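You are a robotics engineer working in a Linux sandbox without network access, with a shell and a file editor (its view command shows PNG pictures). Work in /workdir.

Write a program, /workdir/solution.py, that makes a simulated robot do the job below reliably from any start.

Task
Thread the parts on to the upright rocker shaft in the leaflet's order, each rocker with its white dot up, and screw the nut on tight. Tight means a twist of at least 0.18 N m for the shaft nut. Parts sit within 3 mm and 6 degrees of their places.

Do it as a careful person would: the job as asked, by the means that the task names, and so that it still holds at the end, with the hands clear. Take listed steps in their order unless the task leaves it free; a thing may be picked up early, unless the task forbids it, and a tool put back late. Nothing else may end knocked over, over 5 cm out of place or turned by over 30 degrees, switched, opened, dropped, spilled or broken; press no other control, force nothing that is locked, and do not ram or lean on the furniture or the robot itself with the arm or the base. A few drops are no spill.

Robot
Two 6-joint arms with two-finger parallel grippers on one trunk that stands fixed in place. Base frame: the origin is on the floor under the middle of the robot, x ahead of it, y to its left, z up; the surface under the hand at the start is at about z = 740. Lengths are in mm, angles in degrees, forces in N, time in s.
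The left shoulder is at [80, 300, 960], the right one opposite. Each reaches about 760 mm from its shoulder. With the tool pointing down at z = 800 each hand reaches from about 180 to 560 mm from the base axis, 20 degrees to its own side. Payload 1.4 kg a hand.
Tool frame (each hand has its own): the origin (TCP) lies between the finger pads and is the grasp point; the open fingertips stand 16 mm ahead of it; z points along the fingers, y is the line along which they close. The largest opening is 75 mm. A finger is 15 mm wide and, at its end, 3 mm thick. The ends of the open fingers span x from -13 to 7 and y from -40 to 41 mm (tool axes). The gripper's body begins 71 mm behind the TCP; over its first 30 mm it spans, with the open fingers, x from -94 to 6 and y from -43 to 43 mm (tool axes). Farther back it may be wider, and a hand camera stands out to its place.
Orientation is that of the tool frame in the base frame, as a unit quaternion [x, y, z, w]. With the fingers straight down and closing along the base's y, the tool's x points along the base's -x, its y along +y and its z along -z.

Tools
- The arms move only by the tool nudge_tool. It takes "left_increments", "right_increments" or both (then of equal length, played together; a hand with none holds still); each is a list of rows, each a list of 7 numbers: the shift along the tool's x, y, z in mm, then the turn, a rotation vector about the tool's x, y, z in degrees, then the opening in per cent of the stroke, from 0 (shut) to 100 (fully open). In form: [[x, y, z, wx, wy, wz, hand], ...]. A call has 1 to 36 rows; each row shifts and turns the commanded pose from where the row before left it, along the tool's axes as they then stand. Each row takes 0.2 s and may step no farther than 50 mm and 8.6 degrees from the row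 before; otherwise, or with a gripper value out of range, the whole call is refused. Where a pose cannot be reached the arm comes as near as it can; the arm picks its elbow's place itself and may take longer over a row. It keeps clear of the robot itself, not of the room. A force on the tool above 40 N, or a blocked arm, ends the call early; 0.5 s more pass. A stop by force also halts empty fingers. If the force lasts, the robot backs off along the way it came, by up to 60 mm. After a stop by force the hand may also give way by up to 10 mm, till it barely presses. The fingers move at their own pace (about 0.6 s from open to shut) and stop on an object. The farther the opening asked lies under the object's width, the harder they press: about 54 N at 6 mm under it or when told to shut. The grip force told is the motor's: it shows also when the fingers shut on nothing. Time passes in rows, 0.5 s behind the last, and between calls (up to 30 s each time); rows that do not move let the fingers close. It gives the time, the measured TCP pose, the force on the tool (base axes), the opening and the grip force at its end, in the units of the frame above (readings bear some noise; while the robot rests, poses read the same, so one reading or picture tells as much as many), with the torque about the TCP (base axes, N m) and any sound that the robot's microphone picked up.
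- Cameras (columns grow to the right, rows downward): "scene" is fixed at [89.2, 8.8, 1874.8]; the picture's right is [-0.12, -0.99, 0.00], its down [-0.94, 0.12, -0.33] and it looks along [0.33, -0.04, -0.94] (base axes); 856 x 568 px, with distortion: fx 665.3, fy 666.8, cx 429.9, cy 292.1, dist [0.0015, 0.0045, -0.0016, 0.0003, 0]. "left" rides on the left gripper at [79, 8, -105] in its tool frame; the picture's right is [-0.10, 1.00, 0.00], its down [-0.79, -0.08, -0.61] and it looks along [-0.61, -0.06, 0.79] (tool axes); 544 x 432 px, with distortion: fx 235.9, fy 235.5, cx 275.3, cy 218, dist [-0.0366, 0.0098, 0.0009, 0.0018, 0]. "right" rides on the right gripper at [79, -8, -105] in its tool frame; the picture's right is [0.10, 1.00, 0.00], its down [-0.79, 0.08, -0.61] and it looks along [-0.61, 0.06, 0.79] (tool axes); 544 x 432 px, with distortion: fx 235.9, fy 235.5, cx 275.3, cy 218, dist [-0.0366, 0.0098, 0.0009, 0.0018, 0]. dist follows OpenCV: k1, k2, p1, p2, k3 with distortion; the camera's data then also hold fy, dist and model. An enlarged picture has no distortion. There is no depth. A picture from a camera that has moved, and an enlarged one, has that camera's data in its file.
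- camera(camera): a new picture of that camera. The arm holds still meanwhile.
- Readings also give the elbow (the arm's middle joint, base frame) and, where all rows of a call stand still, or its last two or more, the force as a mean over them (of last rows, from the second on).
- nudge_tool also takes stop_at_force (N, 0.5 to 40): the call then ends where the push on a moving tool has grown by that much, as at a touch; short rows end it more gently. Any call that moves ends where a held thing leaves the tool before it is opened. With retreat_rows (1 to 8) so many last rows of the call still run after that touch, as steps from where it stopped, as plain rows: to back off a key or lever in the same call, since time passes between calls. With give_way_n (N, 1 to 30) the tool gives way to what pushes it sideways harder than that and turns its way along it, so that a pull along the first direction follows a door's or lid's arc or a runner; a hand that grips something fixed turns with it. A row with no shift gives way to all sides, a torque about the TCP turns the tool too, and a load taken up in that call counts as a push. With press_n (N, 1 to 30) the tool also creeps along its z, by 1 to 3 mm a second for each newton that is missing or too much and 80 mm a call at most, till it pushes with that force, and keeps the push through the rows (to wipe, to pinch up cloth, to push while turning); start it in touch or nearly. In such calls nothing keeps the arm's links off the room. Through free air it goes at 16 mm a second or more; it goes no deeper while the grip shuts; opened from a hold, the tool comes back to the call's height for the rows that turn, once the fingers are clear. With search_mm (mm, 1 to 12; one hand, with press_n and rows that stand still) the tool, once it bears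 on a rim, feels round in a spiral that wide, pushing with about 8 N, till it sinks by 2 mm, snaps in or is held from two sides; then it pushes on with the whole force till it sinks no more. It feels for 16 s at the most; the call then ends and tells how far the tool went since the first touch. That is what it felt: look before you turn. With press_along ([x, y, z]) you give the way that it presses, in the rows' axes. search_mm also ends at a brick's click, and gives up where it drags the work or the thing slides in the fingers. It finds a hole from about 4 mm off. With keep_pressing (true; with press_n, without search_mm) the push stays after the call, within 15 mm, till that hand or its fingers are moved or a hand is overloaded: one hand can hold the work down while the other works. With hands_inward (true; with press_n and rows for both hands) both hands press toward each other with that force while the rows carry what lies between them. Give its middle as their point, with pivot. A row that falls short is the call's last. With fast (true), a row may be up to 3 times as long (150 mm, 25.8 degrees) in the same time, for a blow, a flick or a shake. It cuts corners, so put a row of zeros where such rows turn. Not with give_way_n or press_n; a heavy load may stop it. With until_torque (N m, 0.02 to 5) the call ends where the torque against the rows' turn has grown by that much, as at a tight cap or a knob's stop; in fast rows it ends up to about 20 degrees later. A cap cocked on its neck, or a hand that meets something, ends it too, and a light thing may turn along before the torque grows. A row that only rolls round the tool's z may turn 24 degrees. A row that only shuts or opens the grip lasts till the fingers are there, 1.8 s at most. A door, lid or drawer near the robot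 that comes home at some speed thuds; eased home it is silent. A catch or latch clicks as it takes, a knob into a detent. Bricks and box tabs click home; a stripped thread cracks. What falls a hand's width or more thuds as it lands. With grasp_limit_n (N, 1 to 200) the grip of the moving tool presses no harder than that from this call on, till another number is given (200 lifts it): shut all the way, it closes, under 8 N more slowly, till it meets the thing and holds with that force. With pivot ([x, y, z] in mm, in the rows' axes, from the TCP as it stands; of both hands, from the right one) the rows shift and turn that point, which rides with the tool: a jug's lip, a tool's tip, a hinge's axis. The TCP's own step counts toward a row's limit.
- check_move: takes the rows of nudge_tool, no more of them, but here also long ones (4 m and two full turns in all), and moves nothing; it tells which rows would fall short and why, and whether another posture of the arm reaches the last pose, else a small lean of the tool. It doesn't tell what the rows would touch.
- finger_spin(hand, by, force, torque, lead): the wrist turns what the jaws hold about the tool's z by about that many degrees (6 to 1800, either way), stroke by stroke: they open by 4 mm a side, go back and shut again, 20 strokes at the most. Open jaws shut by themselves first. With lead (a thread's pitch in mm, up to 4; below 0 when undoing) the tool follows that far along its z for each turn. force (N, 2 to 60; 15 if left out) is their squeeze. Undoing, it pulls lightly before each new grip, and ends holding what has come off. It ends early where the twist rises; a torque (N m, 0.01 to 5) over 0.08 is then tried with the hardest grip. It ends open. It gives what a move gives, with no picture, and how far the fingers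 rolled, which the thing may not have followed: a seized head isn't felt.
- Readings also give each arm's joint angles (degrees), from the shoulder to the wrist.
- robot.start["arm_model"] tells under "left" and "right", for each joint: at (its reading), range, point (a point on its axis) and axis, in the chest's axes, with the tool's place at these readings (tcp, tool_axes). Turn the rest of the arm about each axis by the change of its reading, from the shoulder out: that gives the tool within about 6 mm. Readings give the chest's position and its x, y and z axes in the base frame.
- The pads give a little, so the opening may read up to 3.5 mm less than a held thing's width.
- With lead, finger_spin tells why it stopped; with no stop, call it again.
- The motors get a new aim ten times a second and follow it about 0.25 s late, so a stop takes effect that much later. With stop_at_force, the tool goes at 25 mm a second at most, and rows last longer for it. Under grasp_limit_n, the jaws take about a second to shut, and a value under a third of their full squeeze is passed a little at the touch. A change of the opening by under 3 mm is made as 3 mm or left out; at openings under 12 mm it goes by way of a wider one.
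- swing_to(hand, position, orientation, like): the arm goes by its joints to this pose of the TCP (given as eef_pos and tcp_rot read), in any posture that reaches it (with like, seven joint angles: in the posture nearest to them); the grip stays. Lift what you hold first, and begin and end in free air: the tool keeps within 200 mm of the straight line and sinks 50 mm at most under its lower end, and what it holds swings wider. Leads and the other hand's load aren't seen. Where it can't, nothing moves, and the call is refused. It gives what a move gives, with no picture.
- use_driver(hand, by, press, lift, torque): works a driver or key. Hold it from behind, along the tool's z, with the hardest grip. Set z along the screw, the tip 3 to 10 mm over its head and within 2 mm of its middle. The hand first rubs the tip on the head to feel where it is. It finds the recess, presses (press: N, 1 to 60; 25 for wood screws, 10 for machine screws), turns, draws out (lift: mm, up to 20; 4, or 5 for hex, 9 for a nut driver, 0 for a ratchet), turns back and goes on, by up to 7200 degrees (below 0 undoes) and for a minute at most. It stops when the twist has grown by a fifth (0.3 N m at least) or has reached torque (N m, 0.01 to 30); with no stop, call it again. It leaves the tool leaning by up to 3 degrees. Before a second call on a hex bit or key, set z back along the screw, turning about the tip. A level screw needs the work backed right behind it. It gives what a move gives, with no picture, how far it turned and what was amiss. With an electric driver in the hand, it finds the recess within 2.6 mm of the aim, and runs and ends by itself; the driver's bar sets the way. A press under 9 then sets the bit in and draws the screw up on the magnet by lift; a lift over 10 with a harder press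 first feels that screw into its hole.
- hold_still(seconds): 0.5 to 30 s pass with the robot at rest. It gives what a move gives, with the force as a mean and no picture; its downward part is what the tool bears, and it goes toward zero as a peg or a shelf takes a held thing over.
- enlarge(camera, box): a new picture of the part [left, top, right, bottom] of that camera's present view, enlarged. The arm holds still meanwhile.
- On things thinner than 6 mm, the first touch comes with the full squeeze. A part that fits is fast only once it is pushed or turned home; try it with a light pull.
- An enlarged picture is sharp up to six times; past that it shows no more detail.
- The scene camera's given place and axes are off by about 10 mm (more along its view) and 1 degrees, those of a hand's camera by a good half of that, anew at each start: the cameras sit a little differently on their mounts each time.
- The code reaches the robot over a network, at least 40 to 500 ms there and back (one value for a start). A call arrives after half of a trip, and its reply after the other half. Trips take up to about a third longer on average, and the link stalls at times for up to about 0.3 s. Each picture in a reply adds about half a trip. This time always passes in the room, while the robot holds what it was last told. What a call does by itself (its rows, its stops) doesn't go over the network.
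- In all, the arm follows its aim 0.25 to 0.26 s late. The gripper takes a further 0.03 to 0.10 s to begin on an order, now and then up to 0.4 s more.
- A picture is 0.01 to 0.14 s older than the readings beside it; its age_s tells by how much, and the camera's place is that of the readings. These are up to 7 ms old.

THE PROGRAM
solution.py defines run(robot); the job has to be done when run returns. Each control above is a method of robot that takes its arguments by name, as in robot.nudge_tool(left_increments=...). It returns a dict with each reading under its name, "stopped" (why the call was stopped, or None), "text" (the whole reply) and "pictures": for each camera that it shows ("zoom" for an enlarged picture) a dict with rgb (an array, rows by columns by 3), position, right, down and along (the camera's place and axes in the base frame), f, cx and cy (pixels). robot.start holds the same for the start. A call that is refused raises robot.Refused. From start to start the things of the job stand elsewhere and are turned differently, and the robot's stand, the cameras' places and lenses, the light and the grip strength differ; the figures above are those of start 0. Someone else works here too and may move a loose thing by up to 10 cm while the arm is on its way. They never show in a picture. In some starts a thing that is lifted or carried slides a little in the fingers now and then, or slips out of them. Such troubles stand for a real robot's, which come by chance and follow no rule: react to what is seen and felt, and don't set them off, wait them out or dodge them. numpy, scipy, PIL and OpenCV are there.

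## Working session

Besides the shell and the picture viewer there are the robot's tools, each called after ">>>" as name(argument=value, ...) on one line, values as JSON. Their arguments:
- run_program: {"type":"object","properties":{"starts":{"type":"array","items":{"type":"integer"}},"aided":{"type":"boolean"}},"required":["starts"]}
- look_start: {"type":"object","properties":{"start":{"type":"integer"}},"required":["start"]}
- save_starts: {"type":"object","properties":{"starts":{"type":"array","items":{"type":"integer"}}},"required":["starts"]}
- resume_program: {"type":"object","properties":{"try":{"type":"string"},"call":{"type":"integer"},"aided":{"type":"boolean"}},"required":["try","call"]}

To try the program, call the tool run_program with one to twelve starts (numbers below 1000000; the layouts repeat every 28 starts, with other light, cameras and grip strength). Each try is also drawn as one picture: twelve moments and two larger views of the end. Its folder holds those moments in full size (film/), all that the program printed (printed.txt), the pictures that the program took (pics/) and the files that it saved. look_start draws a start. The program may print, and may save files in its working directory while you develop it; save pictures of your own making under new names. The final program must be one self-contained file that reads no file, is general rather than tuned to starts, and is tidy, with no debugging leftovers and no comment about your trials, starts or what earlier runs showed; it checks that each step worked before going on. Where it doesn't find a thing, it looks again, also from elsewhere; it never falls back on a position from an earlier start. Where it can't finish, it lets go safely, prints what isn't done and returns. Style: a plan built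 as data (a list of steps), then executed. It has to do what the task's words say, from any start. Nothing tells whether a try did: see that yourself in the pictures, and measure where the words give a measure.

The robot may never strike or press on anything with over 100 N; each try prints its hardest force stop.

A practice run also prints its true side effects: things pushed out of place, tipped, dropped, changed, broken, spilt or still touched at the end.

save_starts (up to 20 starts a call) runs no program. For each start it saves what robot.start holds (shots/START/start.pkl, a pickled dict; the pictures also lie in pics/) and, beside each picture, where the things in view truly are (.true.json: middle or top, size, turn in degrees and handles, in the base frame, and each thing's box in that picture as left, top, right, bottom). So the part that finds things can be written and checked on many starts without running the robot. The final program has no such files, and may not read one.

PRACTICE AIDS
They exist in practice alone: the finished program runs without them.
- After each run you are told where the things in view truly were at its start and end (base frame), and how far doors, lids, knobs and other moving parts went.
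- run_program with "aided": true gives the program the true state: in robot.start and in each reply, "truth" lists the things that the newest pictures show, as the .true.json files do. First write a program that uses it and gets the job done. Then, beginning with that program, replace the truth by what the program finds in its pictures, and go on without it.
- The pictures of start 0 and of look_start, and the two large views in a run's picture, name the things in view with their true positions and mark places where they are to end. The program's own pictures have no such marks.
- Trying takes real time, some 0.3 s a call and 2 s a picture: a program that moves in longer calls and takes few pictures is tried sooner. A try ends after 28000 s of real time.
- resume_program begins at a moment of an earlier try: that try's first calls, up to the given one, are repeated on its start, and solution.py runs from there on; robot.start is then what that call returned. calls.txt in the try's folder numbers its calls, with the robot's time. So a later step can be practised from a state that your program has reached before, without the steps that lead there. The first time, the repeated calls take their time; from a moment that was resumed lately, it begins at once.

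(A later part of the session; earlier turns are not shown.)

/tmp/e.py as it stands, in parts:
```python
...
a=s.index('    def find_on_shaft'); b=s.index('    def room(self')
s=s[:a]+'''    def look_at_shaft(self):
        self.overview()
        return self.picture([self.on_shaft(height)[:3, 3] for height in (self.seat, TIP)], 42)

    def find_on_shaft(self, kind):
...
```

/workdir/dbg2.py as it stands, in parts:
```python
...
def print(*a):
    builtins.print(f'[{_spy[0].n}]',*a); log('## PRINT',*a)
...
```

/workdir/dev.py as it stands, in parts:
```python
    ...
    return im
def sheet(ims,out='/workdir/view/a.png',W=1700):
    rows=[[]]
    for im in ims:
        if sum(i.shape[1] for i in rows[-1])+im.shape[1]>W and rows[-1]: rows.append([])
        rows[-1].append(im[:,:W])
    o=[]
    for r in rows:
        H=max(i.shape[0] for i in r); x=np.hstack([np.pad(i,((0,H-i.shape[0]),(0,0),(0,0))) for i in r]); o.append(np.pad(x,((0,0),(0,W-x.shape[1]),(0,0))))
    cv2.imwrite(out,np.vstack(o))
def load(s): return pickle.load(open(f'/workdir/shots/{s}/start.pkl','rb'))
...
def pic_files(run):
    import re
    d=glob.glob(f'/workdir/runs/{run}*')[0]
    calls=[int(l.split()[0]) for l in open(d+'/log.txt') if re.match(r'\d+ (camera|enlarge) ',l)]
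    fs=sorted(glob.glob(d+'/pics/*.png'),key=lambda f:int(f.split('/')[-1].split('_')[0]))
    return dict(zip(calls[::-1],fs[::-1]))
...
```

>>> run_program(starts=[1001,1002,1003,1004,1005,1006,1007,1008,1009,1010])

```text
start 1001: the program ran to its end; ended at 1373 s after 626 calls; force stops 0; side effects: none; picture: runs/075_start1001/film.png
truly, at the start (base frame, mm): inlet rocker middle [280.0, -168.0, 747.0], turned 158.0 degrees; shaft pedestal middle [276.0, 186.0, 749.0], turned 129.0 degrees; exhaust rocker middle [523.0, -23.0, 747.0], turned 136.0 degrees; spacer spring middle [308.0, 23.0, 750.0], turned 31.0 degrees; inlet rocker middle [437.0, 257.0, 747.0], turned -144.0 degrees; shaft pedestal middle [586.0, -179.0, 749.0], turned -103.0 degrees; exhaust rocker middle [378.0, -72.0, 747.0], turned -22.0 degrees; spacer spring middle [522.0, -201.0, 750.0], turned -28.0 degrees; inlet rocker middle [446.0, 160.0, 747.0], turned -84.0 degrees; shaft pedestal middle [544.0, 239.0, 749.0], turned 44.0 degrees; exhaust rocker middle [546.0, 58.0, 747.0], turned -177.0 degrees; end collar middle [320.0, 82.0, 744.0], turned -105.0 degrees; shaft nut middle [479.0, -113.0, 747.0], turned 102.0 degrees; new nozzle middle [435.0, -330.0, 767.0], turned 90.0 degrees; new spacer middle [345.0, -330.0, 746.0], turned 90.0 degrees; rusty spacer middle [535.0, -330.0, 746.0], turned 90.0 degrees
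truly, at the end (base frame, mm): inlet rocker middle [405.0, 38.0, 909.0], turned -90.0 degrees; shaft pedestal middle [396.0, 41.0, 859.0], turned -91.0 degrees; exhaust rocker middle [406.0, 36.0, 941.0], turned -91.0 degrees; spacer spring middle [405.0, 40.0, 892.0], turned 2.0 degrees; inlet rocker middle [405.0, 38.0, 843.0], turned -92.0 degrees; shaft pedestal middle [396.0, 40.0, 793.0], turned -89.0 degrees; exhaust rocker middle [406.0, 36.0, 809.0], turned -89.0 degrees; spacer spring middle [405.0, 40.0, 826.0], turned -17.0 degrees; inlet rocker middle [405.0, 38.0, 777.0], turned -89.0 degrees; shaft pedestal middle [396.0, 41.0, 925.0], turned -91.0 degrees; exhaust rocker middle [405.0, 35.0, 875.0], turned -92.0 degrees; end collar middle [405.0, 40.0, 951.0], turned -142.0 degrees; shaft nut middle [405.0, 40.0, 962.0], turned 67.0 degrees; new spacer middle [345.0, -330.0, 746.0], turned 90.0 degrees; right spares cupboard door middle [479.0, 688.0, 920.0], turned to 0.0 degrees (shut 0.0, open 105.0)
truly, parts that move: right spares cupboard door turns from 0 (shut) to 105 (open) degrees: 0 at the start, 0 to 0 on the way, 0 at the end

start 1002: the program ran to its end; ended at 1196 s after 595 calls; force stops 0; side effects: none; picture: runs/075_start1002/film.png
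truly, at the start (base frame, mm): inlet rocker middle [316.0, 208.0, 747.0], turned -113.0 degrees; shaft pedestal middle [460.0, -28.0, 749.0], turned -56.0 degrees; exhaust rocker middle [385.0, -122.0, 747.0], turned -13.0 degrees; spacer spring middle [566.0, 16.0, 750.0], turned -109.0 degrees; inlet rocker middle [551.0, 83.0, 747.0], turned -141.0 degrees; shaft pedestal middle [313.0, -51.0, 749.0], turned 127.0 degrees; exhaust rocker middle [486.0, -180.0, 747.0], turned -158.0 degrees; spacer spring middle [408.0, 153.0, 750.0], turned 137.0 degrees; inlet rocker middle [302.0, 112.0, 747.0], turned -143.0 degrees; shaft pedestal middle [452.0, 216.0, 749.0], turned -111.0 degrees; exhaust rocker middle [563.0, -101.0, 747.0], turned 152.0 degrees; end collar middle [370.0, -217.0, 744.0], turned -160.0 degrees; shaft nut middle [266.0, 44.0, 747.0], turned -162.0 degrees; new nozzle middle [435.0, -330.0, 767.0], turned 90.0 degrees; new spacer middle [345.0, -330.0, 746.0], turned 90.0 degrees; rusty spacer middle [535.0, -330.0, 746.0], turned 90.0 degrees
truly, at the end (base frame, mm): inlet rocker middle [406.0, 38.0, 777.0], turned -89.0 degrees; shaft pedestal middle [396.0, 40.0, 925.0], turned -89.0 degrees; exhaust rocker middle [406.0, 36.0, 941.0], turned -89.0 degrees; spacer spring middle [405.0, 40.0, 826.0], turned -122.0 degrees; inlet rocker middle [406.0, 38.0, 909.0], turned -89.0 degrees; shaft pedestal middle [396.0, 40.0, 859.0], turned -90.0 degrees; exhaust rocker middle [406.0, 36.0, 875.0], turned -88.0 degrees; spacer spring middle [405.0, 40.0, 892.0], turned 95.0 degrees; inlet rocker middle [406.0, 38.0, 843.0], turned -89.0 degrees; shaft pedestal middle [396.0, 40.0, 793.0], turned -89.0 degrees; exhaust rocker middle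 [406.0, 36.0, 809.0], turned -89.0 degrees; end collar middle [405.0, 40.0, 952.0], turned -153.0 degrees; shaft nut middle [405.0, 40.0, 963.0], turned 162.0 degrees; new spacer middle [345.0, -330.0, 746.0], turned 90.0 degrees; right spares cupboard door middle [479.0, 688.0, 920.0], turned to 0.0 degrees (shut 0.0, open 105.0)
truly, parts that move: right spares cupboard door turns from 0 (shut) to 105 (open) degrees: 0 at the start, 0 to 0 on the way, 0 at the end

start 1003: the program ran to its end; ended at 1425 s after 677 calls; force stops 0; side effects: none; picture: runs/075_start1003/film.png
truly, at the start (base frame, mm): inlet rocker middle [606.0, -245.0, 747.0], turned 95.0 degrees; shaft pedestal middle [452.0, -129.0, 749.0], turned -173.0 degrees; exhaust rocker middle [399.0, -235.0, 747.0], turned 30.0 degrees; spacer spring middle [686.0, -309.0, 750.0], turned 41.0 degrees; inlet rocker middle [333.0, -420.0, 747.0], turned 125.0 degrees; shaft pedestal middle [383.0, -583.0, 749.0], turned 11.0 degrees; exhaust rocker middle [240.0, -320.0, 747.0], turned 174.0 degrees; spacer spring middle [439.0, -430.0, 750.0], turned -47.0 degrees; inlet rocker middle [592.0, -360.0, 747.0], turned -115.0 degrees; shaft pedestal middle [410.0, -486.0, 749.0], turned -33.0 degrees; exhaust rocker middle [250.0, -533.0, 747.0], turned 148.0 degrees; end collar middle [271.0, -206.0, 744.0], turned -177.0 degrees; shaft nut middle [291.0, -474.0, 747.0], turned -56.0 degrees; new nozzle middle [145.0, -612.0, 767.0], turned 45.0 degrees; rusty spacer middle [216.0, -682.0, 746.0], turned 45.0 degrees; sooty nozzle middle [166.0, -746.0, 767.0], turned 45.0 degrees
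truly, at the end (base frame, mm): inlet rocker middle [384.0, -331.0, 909.0], turned -136.0 degrees; shaft pedestal middle [379.0, -322.0, 859.0], turned -135.0 degrees; exhaust rocker middle [383.0, -332.0, 941.0], turned -135.0 degrees; spacer spring middle [385.0, -329.0, 892.0], turned -6.0 degrees; inlet rocker middle [384.0, -330.0, 777.0], turned -134.0 degrees; shaft pedestal middle [379.0, -322.0, 925.0], turned -136.0 degrees; exhaust rocker middle [383.0, -332.0, 809.0], turned -135.0 degrees; spacer spring middle [385.0, -329.0, 826.0], turned -96.0 degrees; inlet rocker middle [385.0, -331.0, 843.0], turned -134.0 degrees; shaft pedestal middle [378.0, -322.0, 793.0], turned -133.0 degrees; exhaust rocker middle [383.0, -332.0, 875.0], turned -135.0 degrees; end collar middle [385.0, -328.0, 951.0], turned 42.0 degrees; shaft nut middle [385.0, -329.0, 962.0], turned -19.0 degrees; new spacer middle [81.0, -548.0, 746.0], turned 45.0 degrees; new nozzle middle [145.0, -612.0, 767.0], turned 45.0 degrees; rusty spacer middle [216.0, -682.0, 746.0], turned 45.0 degrees
truly, parts that move: right spares cupboard door turns from 0 (shut) to 105 (open) degrees: 0 at the start, 0 to 0 on the way, 0 at the end
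thread on a pedestal: the pedestal is not where it lay

start 1004: the program ran to its end; ended at 1477 s after 657 calls; force stops 0; side effects: none; picture: runs/075_start1004/film.png
truly, at the start (base frame, mm): inlet rocker middle [397.0, -35.0, 747.0], turned -132.0 degrees; shaft pedestal middle [274.0, 48.0, 749.0], turned 139.0 degrees; exhaust rocker middle [571.0, -54.0, 747.0], turned -77.0 degrees; spacer spring middle [259.0, -61.0, 750.0], turned 70.0 degrees; inlet rocker middle [517.0, 59.0, 747.0], turned -62.0 degrees; shaft pedestal middle [434.0, -113.0, 749.0], turned -95.0 degrees; exhaust rocker middle [451.0, -205.0, 747.0], turned -65.0 degrees; spacer spring middle [267.0, -17.0, 750.0], turned 148.0 degrees; inlet rocker middle [489.0, 264.0, 747.0], turned 29.0 degrees; shaft pedestal middle [524.0, 174.0, 749.0], turned 131.0 degrees; exhaust rocker middle [420.0, 227.0, 747.0], turned -87.0 degrees; end collar middle [384.0, 307.0, 744.0], turned -104.0 degrees; shaft nut middle [329.0, -159.0, 747.0], turned -67.0 degrees; new nozzle middle [435.0, -280.0, 767.0], turned 90.0 degrees; new spacer middle [345.0, -280.0, 746.0], turned 90.0 degrees; rusty spacer middle [535.0, -280.0, 746.0], turned 90.0 degrees
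truly, at the end (base frame, mm): inlet rocker middle [406.0, 88.0, 843.0], turned -90.0 degrees; shaft pedestal middle [396.0, 90.0, 859.0], turned -92.0 degrees; exhaust rocker middle [406.0, 85.0, 809.0], turned -90.0 degrees; spacer spring middle [405.0, 90.0, 826.0], turned 65.0 degrees; inlet rocker middle [406.0, 88.0, 908.0], turned -92.0 degrees; shaft pedestal middle [396.0, 90.0, 793.0], turned -90.0 degrees; exhaust rocker middle [406.0, 86.0, 940.0], turned -92.0 degrees; spacer spring middle [405.0, 89.0, 892.0], turned 145.0 degrees; inlet rocker middle [405.0, 87.0, 777.0], turned -89.0 degrees; shaft pedestal middle [396.0, 91.0, 924.0], turned -92.0 degrees; exhaust rocker middle [405.0, 85.0, 875.0], turned -92.0 degrees; end collar middle [405.0, 90.0, 951.0], turned 173.0 degrees; shaft nut middle [405.0, 90.0, 962.0], turned -121.0 degrees; scrap tray middle [405.0, -700.0, 755.0], turned -90.0 degrees; new spacer middle [345.0, -280.0, 746.0], turned 90.0 degrees; right spares cupboard door middle [479.0, 738.0, 920.0], turned to 0.0 degrees (shut 0.0, open 105.0)
truly, parts that move: right spares cupboard door turns from 0 (shut) to 105 (open) degrees: 0 at the start, 0 to 0 on the way, 0 at the end
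thread on a blue inlet rocker: the left hand was stopped: stopped in row 4 (left hand): the held thing left the tool; the commanded pose is now the measured one

start 1005: the program ran to its end; ended at 1359 s after 614 calls; force stops 0; side effects: none; picture: runs/075_start1005/film.png
truly, at the start (base frame, mm): inlet rocker middle [239.0, -186.0, 747.0], turned 79.0 degrees; shaft pedestal middle [254.0, 118.0, 749.0], turned 173.0 degrees; exhaust rocker middle [384.0, -236.0, 747.0], turned -177.0 degrees; spacer spring middle [460.0, -21.0, 750.0], turned -88.0 degrees; inlet rocker middle [294.0, -62.0, 747.0], turned 99.0 degrees; shaft pedestal middle [586.0, -123.0, 749.0], turned -25.0 degrees; exhaust rocker middle [298.0, -445.0, 747.0], turned 87.0 degrees; spacer spring middle [545.0, -28.0, 750.0], turned 41.0 degrees; inlet rocker middle [490.0, -150.0, 747.0], turned 73.0 degrees; shaft pedestal middle [387.0, -1.0, 749.0], turned -27.0 degrees; exhaust rocker middle [513.0, 98.0, 747.0], turned -165.0 degrees; end collar middle [451.0, -294.0, 744.0], turned -30.0 degrees; shaft nut middle [505.0, -327.0, 747.0], turned -150.0 degrees; new nozzle middle [435.0, -480.0, 767.0], turned 90.0 degrees; new spacer middle [345.0, -480.0, 746.0], turned 90.0 degrees; rusty spacer middle [535.0, -480.0, 746.0], turned 90.0 degrees
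truly, at the end (base frame, mm): inlet rocker middle [406.0, -112.0, 909.0], turned -89.0 degrees; shaft pedestal middle [396.0, -110.0, 925.0], turned -90.0 degrees; exhaust rocker middle [406.0, -114.0, 809.0], turned -88.0 degrees; spacer spring middle [405.0, -110.0, 826.0], turned -108.0 degrees; inlet rocker middle [405.0, -112.0, 843.0], turned -89.0 degrees; shaft pedestal middle [396.0, -110.0, 859.0], turned -90.0 degrees; exhaust rocker middle [405.0, -114.0, 941.0], turned -90.0 degrees; spacer spring middle [405.0, -110.0, 892.0], turned 27.0 degrees; inlet rocker middle [406.0, -112.0, 777.0], turned -90.0 degrees; shaft pedestal middle [396.0, -111.0, 793.0], turned -88.0 degrees; exhaust rocker middle [406.0, -114.0, 875.0], turned -89.0 degrees; end collar middle [405.0, -110.0, 952.0], turned -50.0 degrees; shaft nut middle [405.0, -110.0, 963.0], turned -139.0 degrees; new spacer middle [345.0, -480.0, 746.0], turned 90.0 degrees; right spares cupboard door middle [479.0, 538.0, 920.0], turned to 0.0 degrees (shut 0.0, open 105.0); new nozzle middle [435.0, -480.0, 767.0], turned 90.0 degrees
truly, parts that move: right spares cupboard door turns from 0 (shut) to 105 (open) degrees: 0 at the start, 0 to 0 on the way, 0 at the end

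start 1006: the program ran to its end; ended at 1548 s after 681 calls; force stops 0; side effects: none; picture: runs/075_start1006/film.png
truly, at the start (base frame, mm): inlet rocker middle [400.0, -116.0, 747.0], turned 152.0 degrees; shaft pedestal middle [534.0, 339.0, 749.0], turned -111.0 degrees; exhaust rocker middle [516.0, -162.0, 747.0], turned 56.0 degrees; spacer spring middle [297.0, 268.0, 750.0], turned 46.0 degrees; inlet rocker middle [381.0, 322.0, 747.0], turned 7.0 degrees; shaft pedestal middle [471.0, -35.0, 749.0], turned -158.0 degrees; exhaust rocker middle [289.0, -175.0, 747.0], turned 76.0 degrees; spacer spring middle [362.0, 256.0, 750.0], turned 53.0 degrees; inlet rocker middle [616.0, 312.0, 747.0], turned 58.0 degrees; shaft pedestal middle [498.0, 128.0, 749.0], turned 111.0 degrees; exhaust rocker middle [522.0, 225.0, 747.0], turned -151.0 degrees; end collar middle [330.0, 51.0, 744.0], turned -145.0 degrees; shaft nut middle [395.0, -212.0, 747.0], turned -37.0 degrees; new nozzle middle [435.0, -280.0, 767.0], turned 90.0 degrees; new spacer middle [345.0, -280.0, 746.0], turned 90.0 degrees; rusty spacer middle [535.0, -280.0, 746.0], turned 90.0 degrees
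truly, at the end (base frame, mm): inlet rocker middle [405.0, 87.0, 777.0], turned -88.0 degrees; shaft pedestal middle [396.0, 90.0, 793.0], turned -89.0 degrees; exhaust rocker middle [406.0, 86.0, 941.0], turned -89.0 degrees; spacer spring middle [405.0, 90.0, 892.0], turned -54.0 degrees; inlet rocker middle [406.0, 88.0, 843.0], turned -89.0 degrees; shaft pedestal middle [395.0, 90.0, 925.0], turned -90.0 degrees; exhaust rocker middle [406.0, 86.0, 809.0], turned -89.0 degrees; spacer spring middle [405.0, 90.0, 826.0], turned 13.0 degrees; inlet rocker middle [406.0, 87.0, 909.0], turned -90.0 degrees; shaft pedestal middle [396.0, 90.0, 859.0], turned -90.0 degrees; exhaust rocker middle [406.0, 86.0, 875.0], turned -89.0 degrees; end collar middle [405.0, 90.0, 952.0], turned 175.0 degrees; shaft nut middle [405.0, 90.0, 963.0], turned -17.0 degrees; scrap tray middle [405.0, -700.0, 755.0], turned -90.0 degrees; right spares cupboard door middle [479.0, 738.0, 920.0], turned to 0.0 degrees (shut 0.0, open 105.0); new spacer middle [345.0, -280.0, 746.0], turned 90.0 degrees
truly, parts that move: right spares cupboard door turns from 0 (shut) to 105 (open) degrees: 0 at the start, 0 to 0 on the way, 0 at the end

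start 1007: the program ran to its end; ended at 1382 s after 631 calls; force stops 0; side effects: none; picture: runs/075_start1007/film.png
truly, at the start (base frame, mm): inlet rocker middle [378.0, -43.0, 747.0], turned -169.0 degrees; shaft pedestal middle [541.0, 30.0, 749.0], turned -162.0 degrees; exhaust rocker middle [271.0, -36.0, 747.0], turned -132.0 degrees; spacer spring middle [538.0, 169.0, 750.0], turned -82.0 degrees; inlet rocker middle [300.0, 266.0, 747.0], turned 15.0 degrees; shaft pedestal middle [359.0, -150.0, 749.0], turned 97.0 degrees; exhaust rocker middle [332.0, -245.0, 747.0], turned 96.0 degrees; spacer spring middle [357.0, 150.0, 750.0], turned -124.0 degrees; inlet rocker middle [439.0, 258.0, 747.0], turned -68.0 degrees; shaft pedestal middle [290.0, 66.0, 749.0], turned -44.0 degrees; exhaust rocker middle [499.0, -97.0, 747.0], turned 178.0 degrees; end collar middle [590.0, 175.0, 744.0], turned 100.0 degrees; shaft nut middle [491.0, 178.0, 747.0], turned 68.0 degrees; new nozzle middle [435.0, -330.0, 767.0], turned 90.0 degrees; new spacer middle [345.0, -330.0, 746.0], turned 90.0 degrees; rusty spacer middle [535.0, -330.0, 746.0], turned 90.0 degrees
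truly, at the end (base frame, mm): inlet rocker middle [405.0, 38.0, 843.0], turned -91.0 degrees; shaft pedestal middle [396.0, 40.0, 859.0], turned -90.0 degrees; exhaust rocker middle [406.0, 36.0, 941.0], turned -90.0 degrees; inlet rocker middle [405.0, 38.0, 909.0], turned -89.0 degrees; shaft pedestal middle [396.0, 40.0, 925.0], turned -90.0 degrees; exhaust rocker middle [406.0, 36.0, 875.0], turned -89.0 degrees; spacer spring middle [405.0, 40.0, 826.0], turned -172.0 degrees; inlet rocker middle [405.0, 38.0, 777.0], turned -89.0 degrees; shaft pedestal middle [396.0, 40.0, 793.0], turned -90.0 degrees; exhaust rocker middle [406.0, 36.0, 809.0], turned -89.0 degrees; end collar middle [405.0, 40.0, 952.0], turned 26.0 degrees; shaft nut middle [405.0, 40.0, 963.0], turned 38.0 degrees; new spacer middle [345.0, -330.0, 746.0], turned 90.0 degrees; right spares cupboard door middle [479.0, 688.0, 920.0], turned to 0.0 degrees (shut 0.0, open 105.0)
truly, parts that move: right spares cupboard door turns from 0 (shut) to 105 (open) degrees: 0 at the start, 0 to 0 on the way, 0 at the end

start 1008: the program ran to its end; ended at 1505 s after 676 calls; force stops 0; side effects: none; picture: runs/075_start1008/film.png
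truly, at the start (base frame, mm): inlet rocker middle [346.0, -67.0, 747.0], turned -80.0 degrees; shaft pedestal middle [657.0, -161.0, 749.0], turned -23.0 degrees; exhaust rocker middle [399.0, -400.0, 747.0], turned 170.0 degrees; spacer spring middle [352.0, 98.0, 750.0], turned -87.0 degrees; inlet rocker middle [493.0, 109.0, 747.0], turned 135.0 degrees; shaft pedestal middle [484.0, -419.0, 749.0], turned -110.0 degrees; exhaust rocker middle [451.0, -292.0, 747.0], turned 150.0 degrees; spacer spring middle [420.0, -33.0, 750.0], turned -115.0 degrees; inlet rocker middle [486.0, 9.0, 747.0], turned -66.0 degrees; shaft pedestal middle [649.0, 25.0, 749.0], turned -65.0 degrees; exhaust rocker middle [587.0, -348.0, 747.0], turned 113.0 degrees; end collar middle [573.0, -224.0, 744.0], turned 168.0 degrees; shaft nut middle [329.0, -185.0, 747.0], turned -61.0 degrees; new spacer middle [445.0, -480.0, 746.0], turned 90.0 degrees; new nozzle middle [535.0, -480.0, 767.0], turned 90.0 degrees; right spares cupboard door middle [579.0, 538.0, 920.0], turned to 0.0 degrees (shut 0.0, open 105.0)
truly, at the end (base frame, mm): inlet rocker middle [505.0, -112.0, 777.0], turned -90.0 degrees; shaft pedestal middle [496.0, -110.0, 859.0], turned -89.0 degrees; exhaust rocker middle [506.0, -114.0, 809.0], turned -89.0 degrees; spacer spring middle [505.0, -110.0, 892.0], turned -130.0 degrees; inlet rocker middle [505.0, -112.0, 909.0], turned -89.0 degrees; shaft pedestal middle [496.0, -110.0, 793.0], turned -89.0 degrees; exhaust rocker middle [506.0, -114.0, 875.0], turned -88.0 degrees; spacer spring middle [505.0, -110.0, 826.0], turned -140.0 degrees; inlet rocker middle [506.0, -113.0, 843.0], turned -89.0 degrees; shaft pedestal middle [496.0, -110.0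, 925.0], turned -89.0 degrees; exhaust rocker middle [505.0, -114.0, 941.0], turned -89.0 degrees; end collar middle [505.0, -110.0, 951.0], turned 160.0 degrees; shaft nut middle [505.0, -110.0, 962.0], turned -130.0 degrees; new spacer middle [445.0, -480.0, 746.0], turned 90.0 degrees
truly, parts that move: right spares cupboard door turns from 0 (shut) to 105 (open) degrees: 0 at the start, 0 to 0 on the way, 0 at the end
thread on a blue inlet rocker: the blue inlet rocker is not where it lay
thread on a blue inlet rocker: the right hand was stopped: stopped in row 4 (right hand): the held thing left the tool; the commanded pose is now the measured one

start 1009: the program ran to its end; ended at 1844 s after 705 calls; force stops 0; side effects: none; picture: runs/075_start1009/film.png
truly, at the start (base frame, mm): inlet rocker middle [328.0, -122.0, 747.0], turned 132.0 degrees; shaft pedestal middle [619.0, -9.0, 749.0], turned 156.0 degrees; exhaust rocker middle [390.0, -262.0, 747.0], turned 1.0 degrees; spacer spring middle [364.0, 125.0, 750.0], turned -72.0 degrees; inlet rocker middle [527.0, 100.0, 747.0], turned 99.0 degrees; shaft pedestal middle [402.0, -357.0, 749.0], turned -149.0 degrees; exhaust rocker middle [513.0, -189.0, 747.0], turned -13.0 degrees; spacer spring middle [414.0, -168.0, 750.0], turned 9.0 degrees; inlet rocker middle [464.0, 54.0, 747.0], turned 90.0 degrees; shaft pedestal middle [692.0, 101.0, 749.0], turned -168.0 degrees; exhaust rocker middle [586.0, -106.0, 747.0], turned 84.0 degrees; end collar middle [355.0, 78.0, 744.0], turned -51.0 degrees; shaft nut middle [347.0, -16.0, 747.0], turned -24.0 degrees; new spacer middle [395.0, -430.0, 746.0], turned 90.0 degrees; new nozzle middle [485.0, -430.0,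 767.0], turned 90.0 degrees; sooty nozzle middle [595.0, -510.0, 767.0], turned 90.0 degrees
truly, at the end (base frame, mm): inlet rocker middle [456.0, -62.0, 777.0], turned -88.0 degrees; shaft pedestal middle [446.0, -60.0, 859.0], turned -92.0 degrees; exhaust rocker middle [455.0, -64.0, 874.0], turned -92.0 degrees; spacer spring middle [455.0, -60.0, 891.0], turned -139.0 degrees; inlet rocker middle [455.0, -62.0, 843.0], turned -91.0 degrees; shaft pedestal middle [446.0, -59.0, 924.0], turned -93.0 degrees; exhaust rocker middle [456.0, -64.0, 809.0], turned -88.0 degrees; spacer spring middle [455.0, -60.0, 826.0], turned -17.0 degrees; inlet rocker middle [455.0, -62.0, 908.0], turned -92.0 degrees; shaft pedestal middle [446.0, -60.0, 793.0], turned -90.0 degrees; exhaust rocker middle [456.0, -64.0, 940.0], turned -93.0 degrees; end collar middle [455.0, -60.0, 951.0], turned -113.0 degrees; shaft nut middle [455.0, -60.0, 962.0], turned -123.0 degrees; new spacer middle [395.0, -430.0, 746.0], turned 90.0 degrees
truly, parts that move: right spares cupboard door turns from 0 (shut) to 105 (open) degrees: 0 at the start, 0 to 0 on the way, 0 at the end
make room round the shaft: the pedestal is not where it lay

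start 1010: the program ran to its end; ended at 1427 s after 619 calls; force stops 0; side effects: none; picture: runs/075_start1010/film.png
truly, at the start (base frame, mm): inlet rocker middle [512.0, 92.0, 747.0], turned 135.0 degrees; shaft pedestal middle [320.0, 188.0, 749.0], turned -82.0 degrees; exhaust rocker middle [274.0, -207.0, 747.0], turned 136.0 degrees; spacer spring middle [309.0, 36.0, 750.0], turned -92.0 degrees; inlet rocker middle [639.0, 214.0, 747.0], turned -34.0 degrees; shaft pedestal middle [296.0, -109.0, 749.0], turned 145.0 degrees; exhaust rocker middle [454.0, -214.0, 747.0], turned -167.0 degrees; spacer spring middle [291.0, 265.0, 750.0], turned -9.0 degrees; inlet rocker middle [500.0, -68.0, 747.0], turned 6.0 degrees; shaft pedestal middle [429.0, 177.0, 749.0], turned 31.0 degrees; exhaust rocker middle [534.0, -235.0, 747.0], turned -89.0 degrees; end collar middle [500.0, -15.0, 744.0], turned -62.0 degrees; shaft nut middle [579.0, 0.0, 747.0], turned -127.0 degrees; new nozzle middle [435.0, -330.0, 767.0], turned 90.0 degrees; new spacer middle [345.0, -330.0, 746.0], turned 90.0 degrees; rusty spacer middle [535.0, -330.0, 746.0], turned 90.0 degrees
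truly, at the end (base frame, mm): inlet rocker middle [406.0, 38.0, 909.0], turned -89.0 degrees; shaft pedestal middle [396.0, 40.0, 859.0], turned -91.0 degrees; exhaust rocker middle [406.0, 36.0, 875.0], turned -89.0 degrees; spacer spring middle [405.0, 40.0, 826.0], turned -115.0 degrees; inlet rocker middle [406.0, 38.0, 777.0], turned -90.0 degrees; shaft pedestal middle [395.0, 40.0, 793.0], turned -89.0 degrees; exhaust rocker middle [406.0, 36.0, 941.0], turned -90.0 degrees; spacer spring middle [405.0, 40.0, 892.0], turned -64.0 degrees; inlet rocker middle [406.0, 38.0, 843.0], turned -90.0 degrees; shaft pedestal middle [396.0, 40.0, 925.0], turned -90.0 degrees; exhaust rocker middle [406.0, 36.0, 809.0], turned -88.0 degrees; end collar middle [406.0, 40.0, 951.0], turned -92.0 degrees; shaft nut middle [405.0, 40.0, 962.0], turned -144.0 degrees; new spacer middle [345.0, -330.0, 746.0], turned 90.0 degrees; right spares cupboard door middle [479.0, 688.0, 920.0], turned to 0.0 degrees (shut 0.0, open 105.0)
truly, parts that move: right spares cupboard door turns from 0 (shut) to 105 (open) degrees: 0 at the start, 0 to 0 on the way, 0 at the end
```

```bash
cd /workdir; ls runs/075_start1007 ; ls runs/075_start1007/pics | wc -l; ls runs/075_start1007/pics | tail -8; tail -14 runs/075_start1007/calls.txt | cut -c1-200; cat mk.py; cat runs/075_start1007/pics/$(ls runs/075_start1007/pics | grep json | tail -1) | head -c 700
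```

```text
calls.txt
film
film.png
pics
printed.txt
solution.py
400
640_zoom.json
640_zoom.png
660_zoom.json
660_zoom.png
677_scene.json
677_scene.png
678_zoom.json
678_zoom.png
618 1353.7 s nudge_tool
619 1355.4 s nudge_tool
620 1358.7 s nudge_tool
621 1359.9 s nudge_tool
622 1361.9 s nudge_tool
623 1363.1 s nudge_tool
624 1364.8 s nudge_tool
625 1366.6 s nudge_tool
626 1368.2 s nudge_tool
627 1370.9 s nudge_tool
628 1373.3 s nudge_tool
629 1381.2 s nudge_tool
630 1381.5 s camera
631 1381.9 s enlarge
import sys,cv2,numpy as np
# mk.py out cols scale files...
out,cols,sc=sys.argv[1],int(sys.argv[2]),float(sys.argv[3])
ims=[cv2.imread(f) for f in sys.argv[4:]]
H=max(i.shape[0] for i in ims);W=max(i.shape[1] for i in ims)
o=[]
for f,i in zip(sys.argv[4:],ims):
    i=cv2.copyMakeBorder(i,0,H-i.shape[0],0,W-i.shape[1],0); i=cv2.resize(i,None,fx=sc,fy=sc,interpolation=cv2.INTER_AREA)
    cv2.putText(i,f.split('/')[-1][:-4],(4,16),0,.5,(0,255,255),1); o.append(i)
while len(o)%cols: o.append(o[0]*0)
cv2.imwrite(out,np.vstack([np.hstack(o[i:i+cols]) for i in range(0,len(o),cols)]))
{"position": [212.8, 30.7, 1840.6], "right": [-0.4593, -0.8883, 0.0], "down": [-0.8784, 0.4542, -0.1486], "along": [0.132, -0.0683, -0.9889], "f": 3897.9, "cx": 829.4, "cy": 454.9, "age_s": 0.089}
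```

```bash
cd /workdir && cat > dots.py <<'E'
import sys,glob,json,cv2,numpy as np,os
rows=[]
for d in sorted(glob.glob(f'runs/{sys.argv[1]}_*')):
    fs=sorted(glob.glob(d+'/pics/*.png'),key=lambda f:int(os.path.basename(f).split('_')[0]))
    n=[int(os.path.basename(f).split('_')[0]) for f in fs]; k=[f.split('_')[-1][:-4] for f in fs]
    got=[fs[i+3] for i in range(len(fs)-3) if k[i:i+4]==['scene','zoom','scene','zoom'] and n[i+3]-n[i]<=5 and n[i]>40 and k[i+4:i+5]==['scene']]
    kept=[]
    for f in got:
        m=int(os.path.basename(f).split('_')[0])
        if not kept or m-kept[-1][0]>12: kept.append((m,f))
    print(d,len(kept))
    pick=[kept[i][1] for i in (0,2,4,6,7,8,10)]+[fs[-1]] if len(kept)==12 else [f for _,f in kept][:8]
    ims=[]
    for f in pick:
        im=cv2.imread(f); h,w=im.shape[:2]; s=int(h*.42)
        im=cv2.resize(im[h//2-s:h//2+s,w//2-s:w//2+s],(190,190),interpolation=cv2.INTER_AREA); ims.append(im)
    cv2.putText(ims[0],d.split('start')[1],(3,14),0,.5,(0,255,255),1)
    rows.append(np.hstack(ims+[ims[0]*0]*(8-len(ims))))
h=(len(rows)+1)//2
cv2.imwrite('view/a.png',np.vstack(rows[:h])); cv2.imwrite('view/b.png',np.vstack(rows[h:]))
E
python3 dots.py 075
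```

```text
runs/075_start1001 12
runs/075_start1002 12
runs/075_start1003 12
runs/075_start1004 12
runs/075_start1005 12
runs/075_start1006 12
runs/075_start1007 13
runs/075_start1008 12
runs/075_start1009 12
runs/075_start1010 12
```

View /workdir/view/a.png

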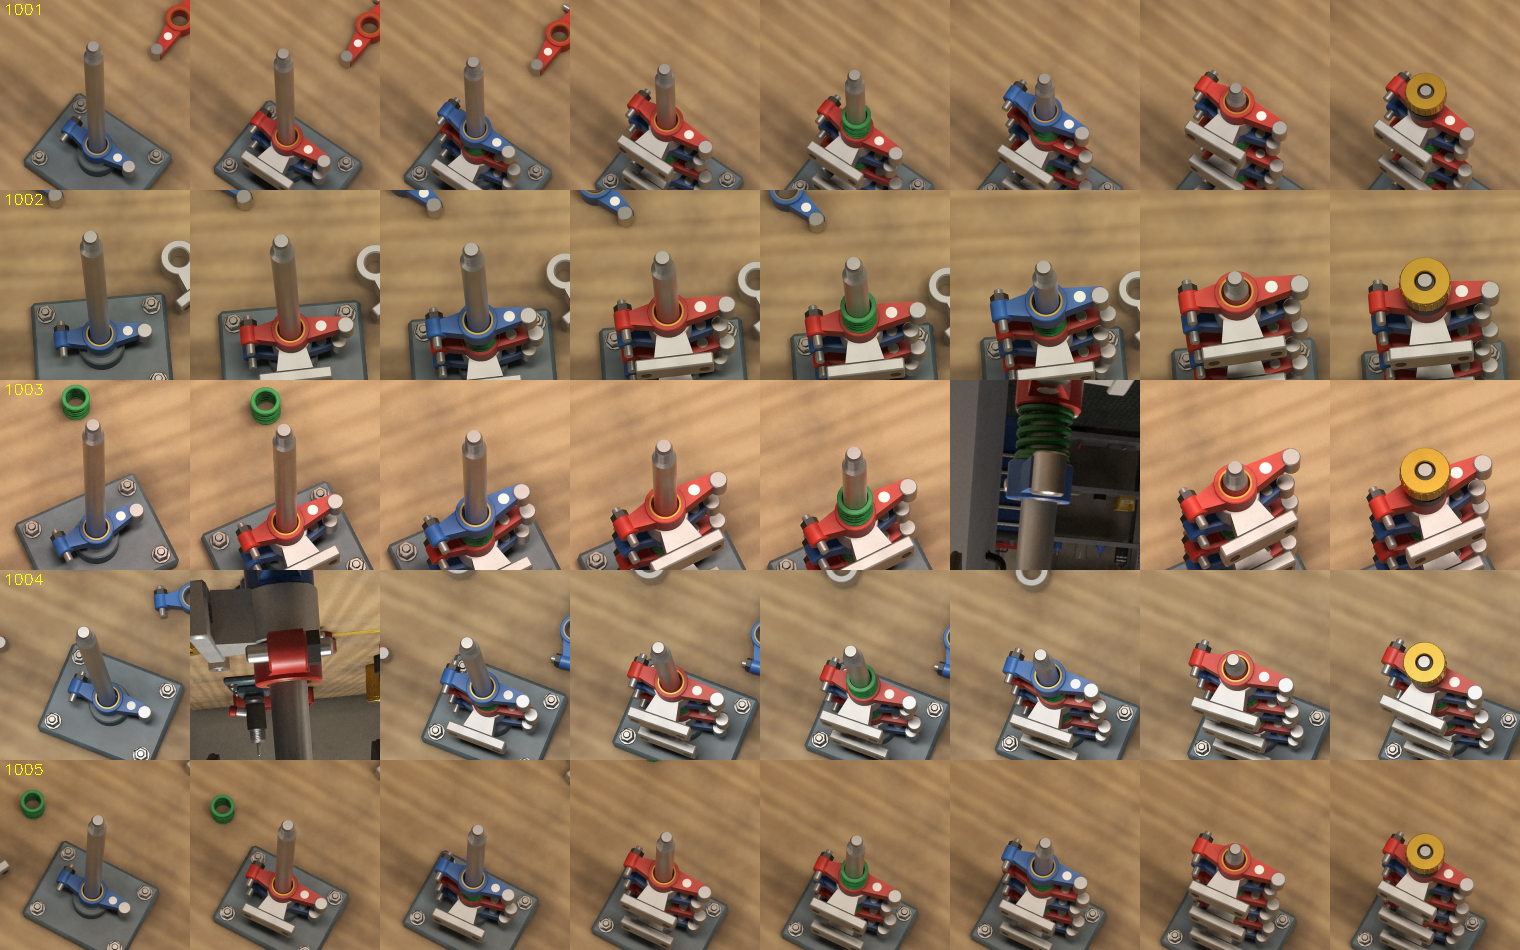

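View /workdir/view/b.png

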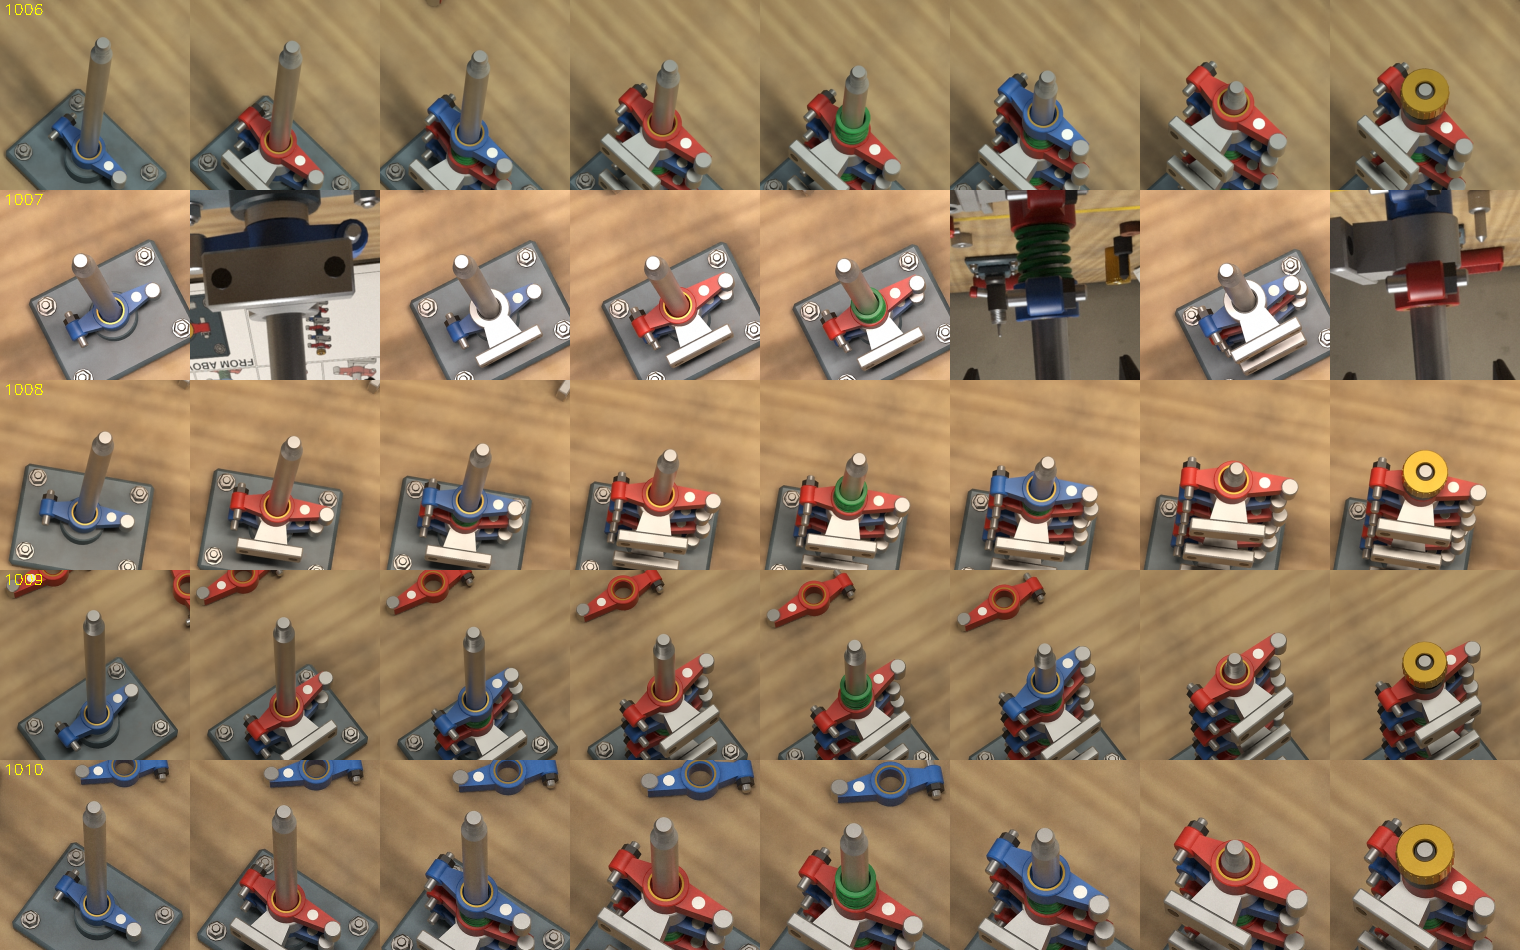

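```bash
cd /workdir && cat > dots.py <<'E'
import sys,glob,json,cv2,numpy as np,os
rows=[]
for d in sorted(sum((glob.glob(f'runs/{a}*') for a in sys.argv[1:]),[])):
    fs=sorted(glob.glob(d+'/pics/*.png'),key=lambda f:int(os.path.basename(f).split('_')[0]))
    n=[int(os.path.basename(f).split('_')[0]) for f in fs]; k=[f.split('_')[-1][:-4] for f in fs]
    js=[json.load(open(f[:-4]+'.json')) for f in fs]
    eye=js[-1]['position']
    sz=[k[i]=='zoom' and js[i]['position']==eye for i in range(len(fs))]
    got=[i+3 for i in range(len(fs)-3) if k[i]=='scene' and sz[i+1] and k[i+2]=='scene' and sz[i+3] and n[i]>40
         and abs(js[i+1]['cx']/js[i+1]['f']-js[i+3]['cx']/js[i+3]['f'])<.02 and abs(js[i+1]['cy']/js[i+1]['f']-js[i+3]['cy']/js[i+3]['f'])<.02]
    kept=[]
    for i in got:
        if not kept or n[i]-n[kept[-1]]>12: kept.append(i)
    print(d,len(kept))
    pick=[fs[kept[i]] for i in (0,2,4,6,7,8,10)]+[fs[-1]] if len(kept)==12 else [fs[i] for i in kept][-8:]
    ims=[]
    for f in pick:
        im=cv2.imread(f); h,w=im.shape[:2]; s=int(h*.42)
        ims.append(cv2.resize(im[h//2-s:h//2+s,w//2-s:w//2+s],(170,170),interpolation=cv2.INTER_AREA))
    cv2.putText(ims[0],d.split('start')[1],(3,14),0,.5,(0,255,255),1)
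    rows.append(np.hstack(ims+[ims[0]*0]*(8-len(ims))))
cv2.imwrite('view/a.png',np.vstack(rows))
E
python3 dots.py 075_start1003 075_start1004 075_start1007
```

```text
runs/075_start1003 12
runs/075_start1004 12
runs/075_start1007 12
```

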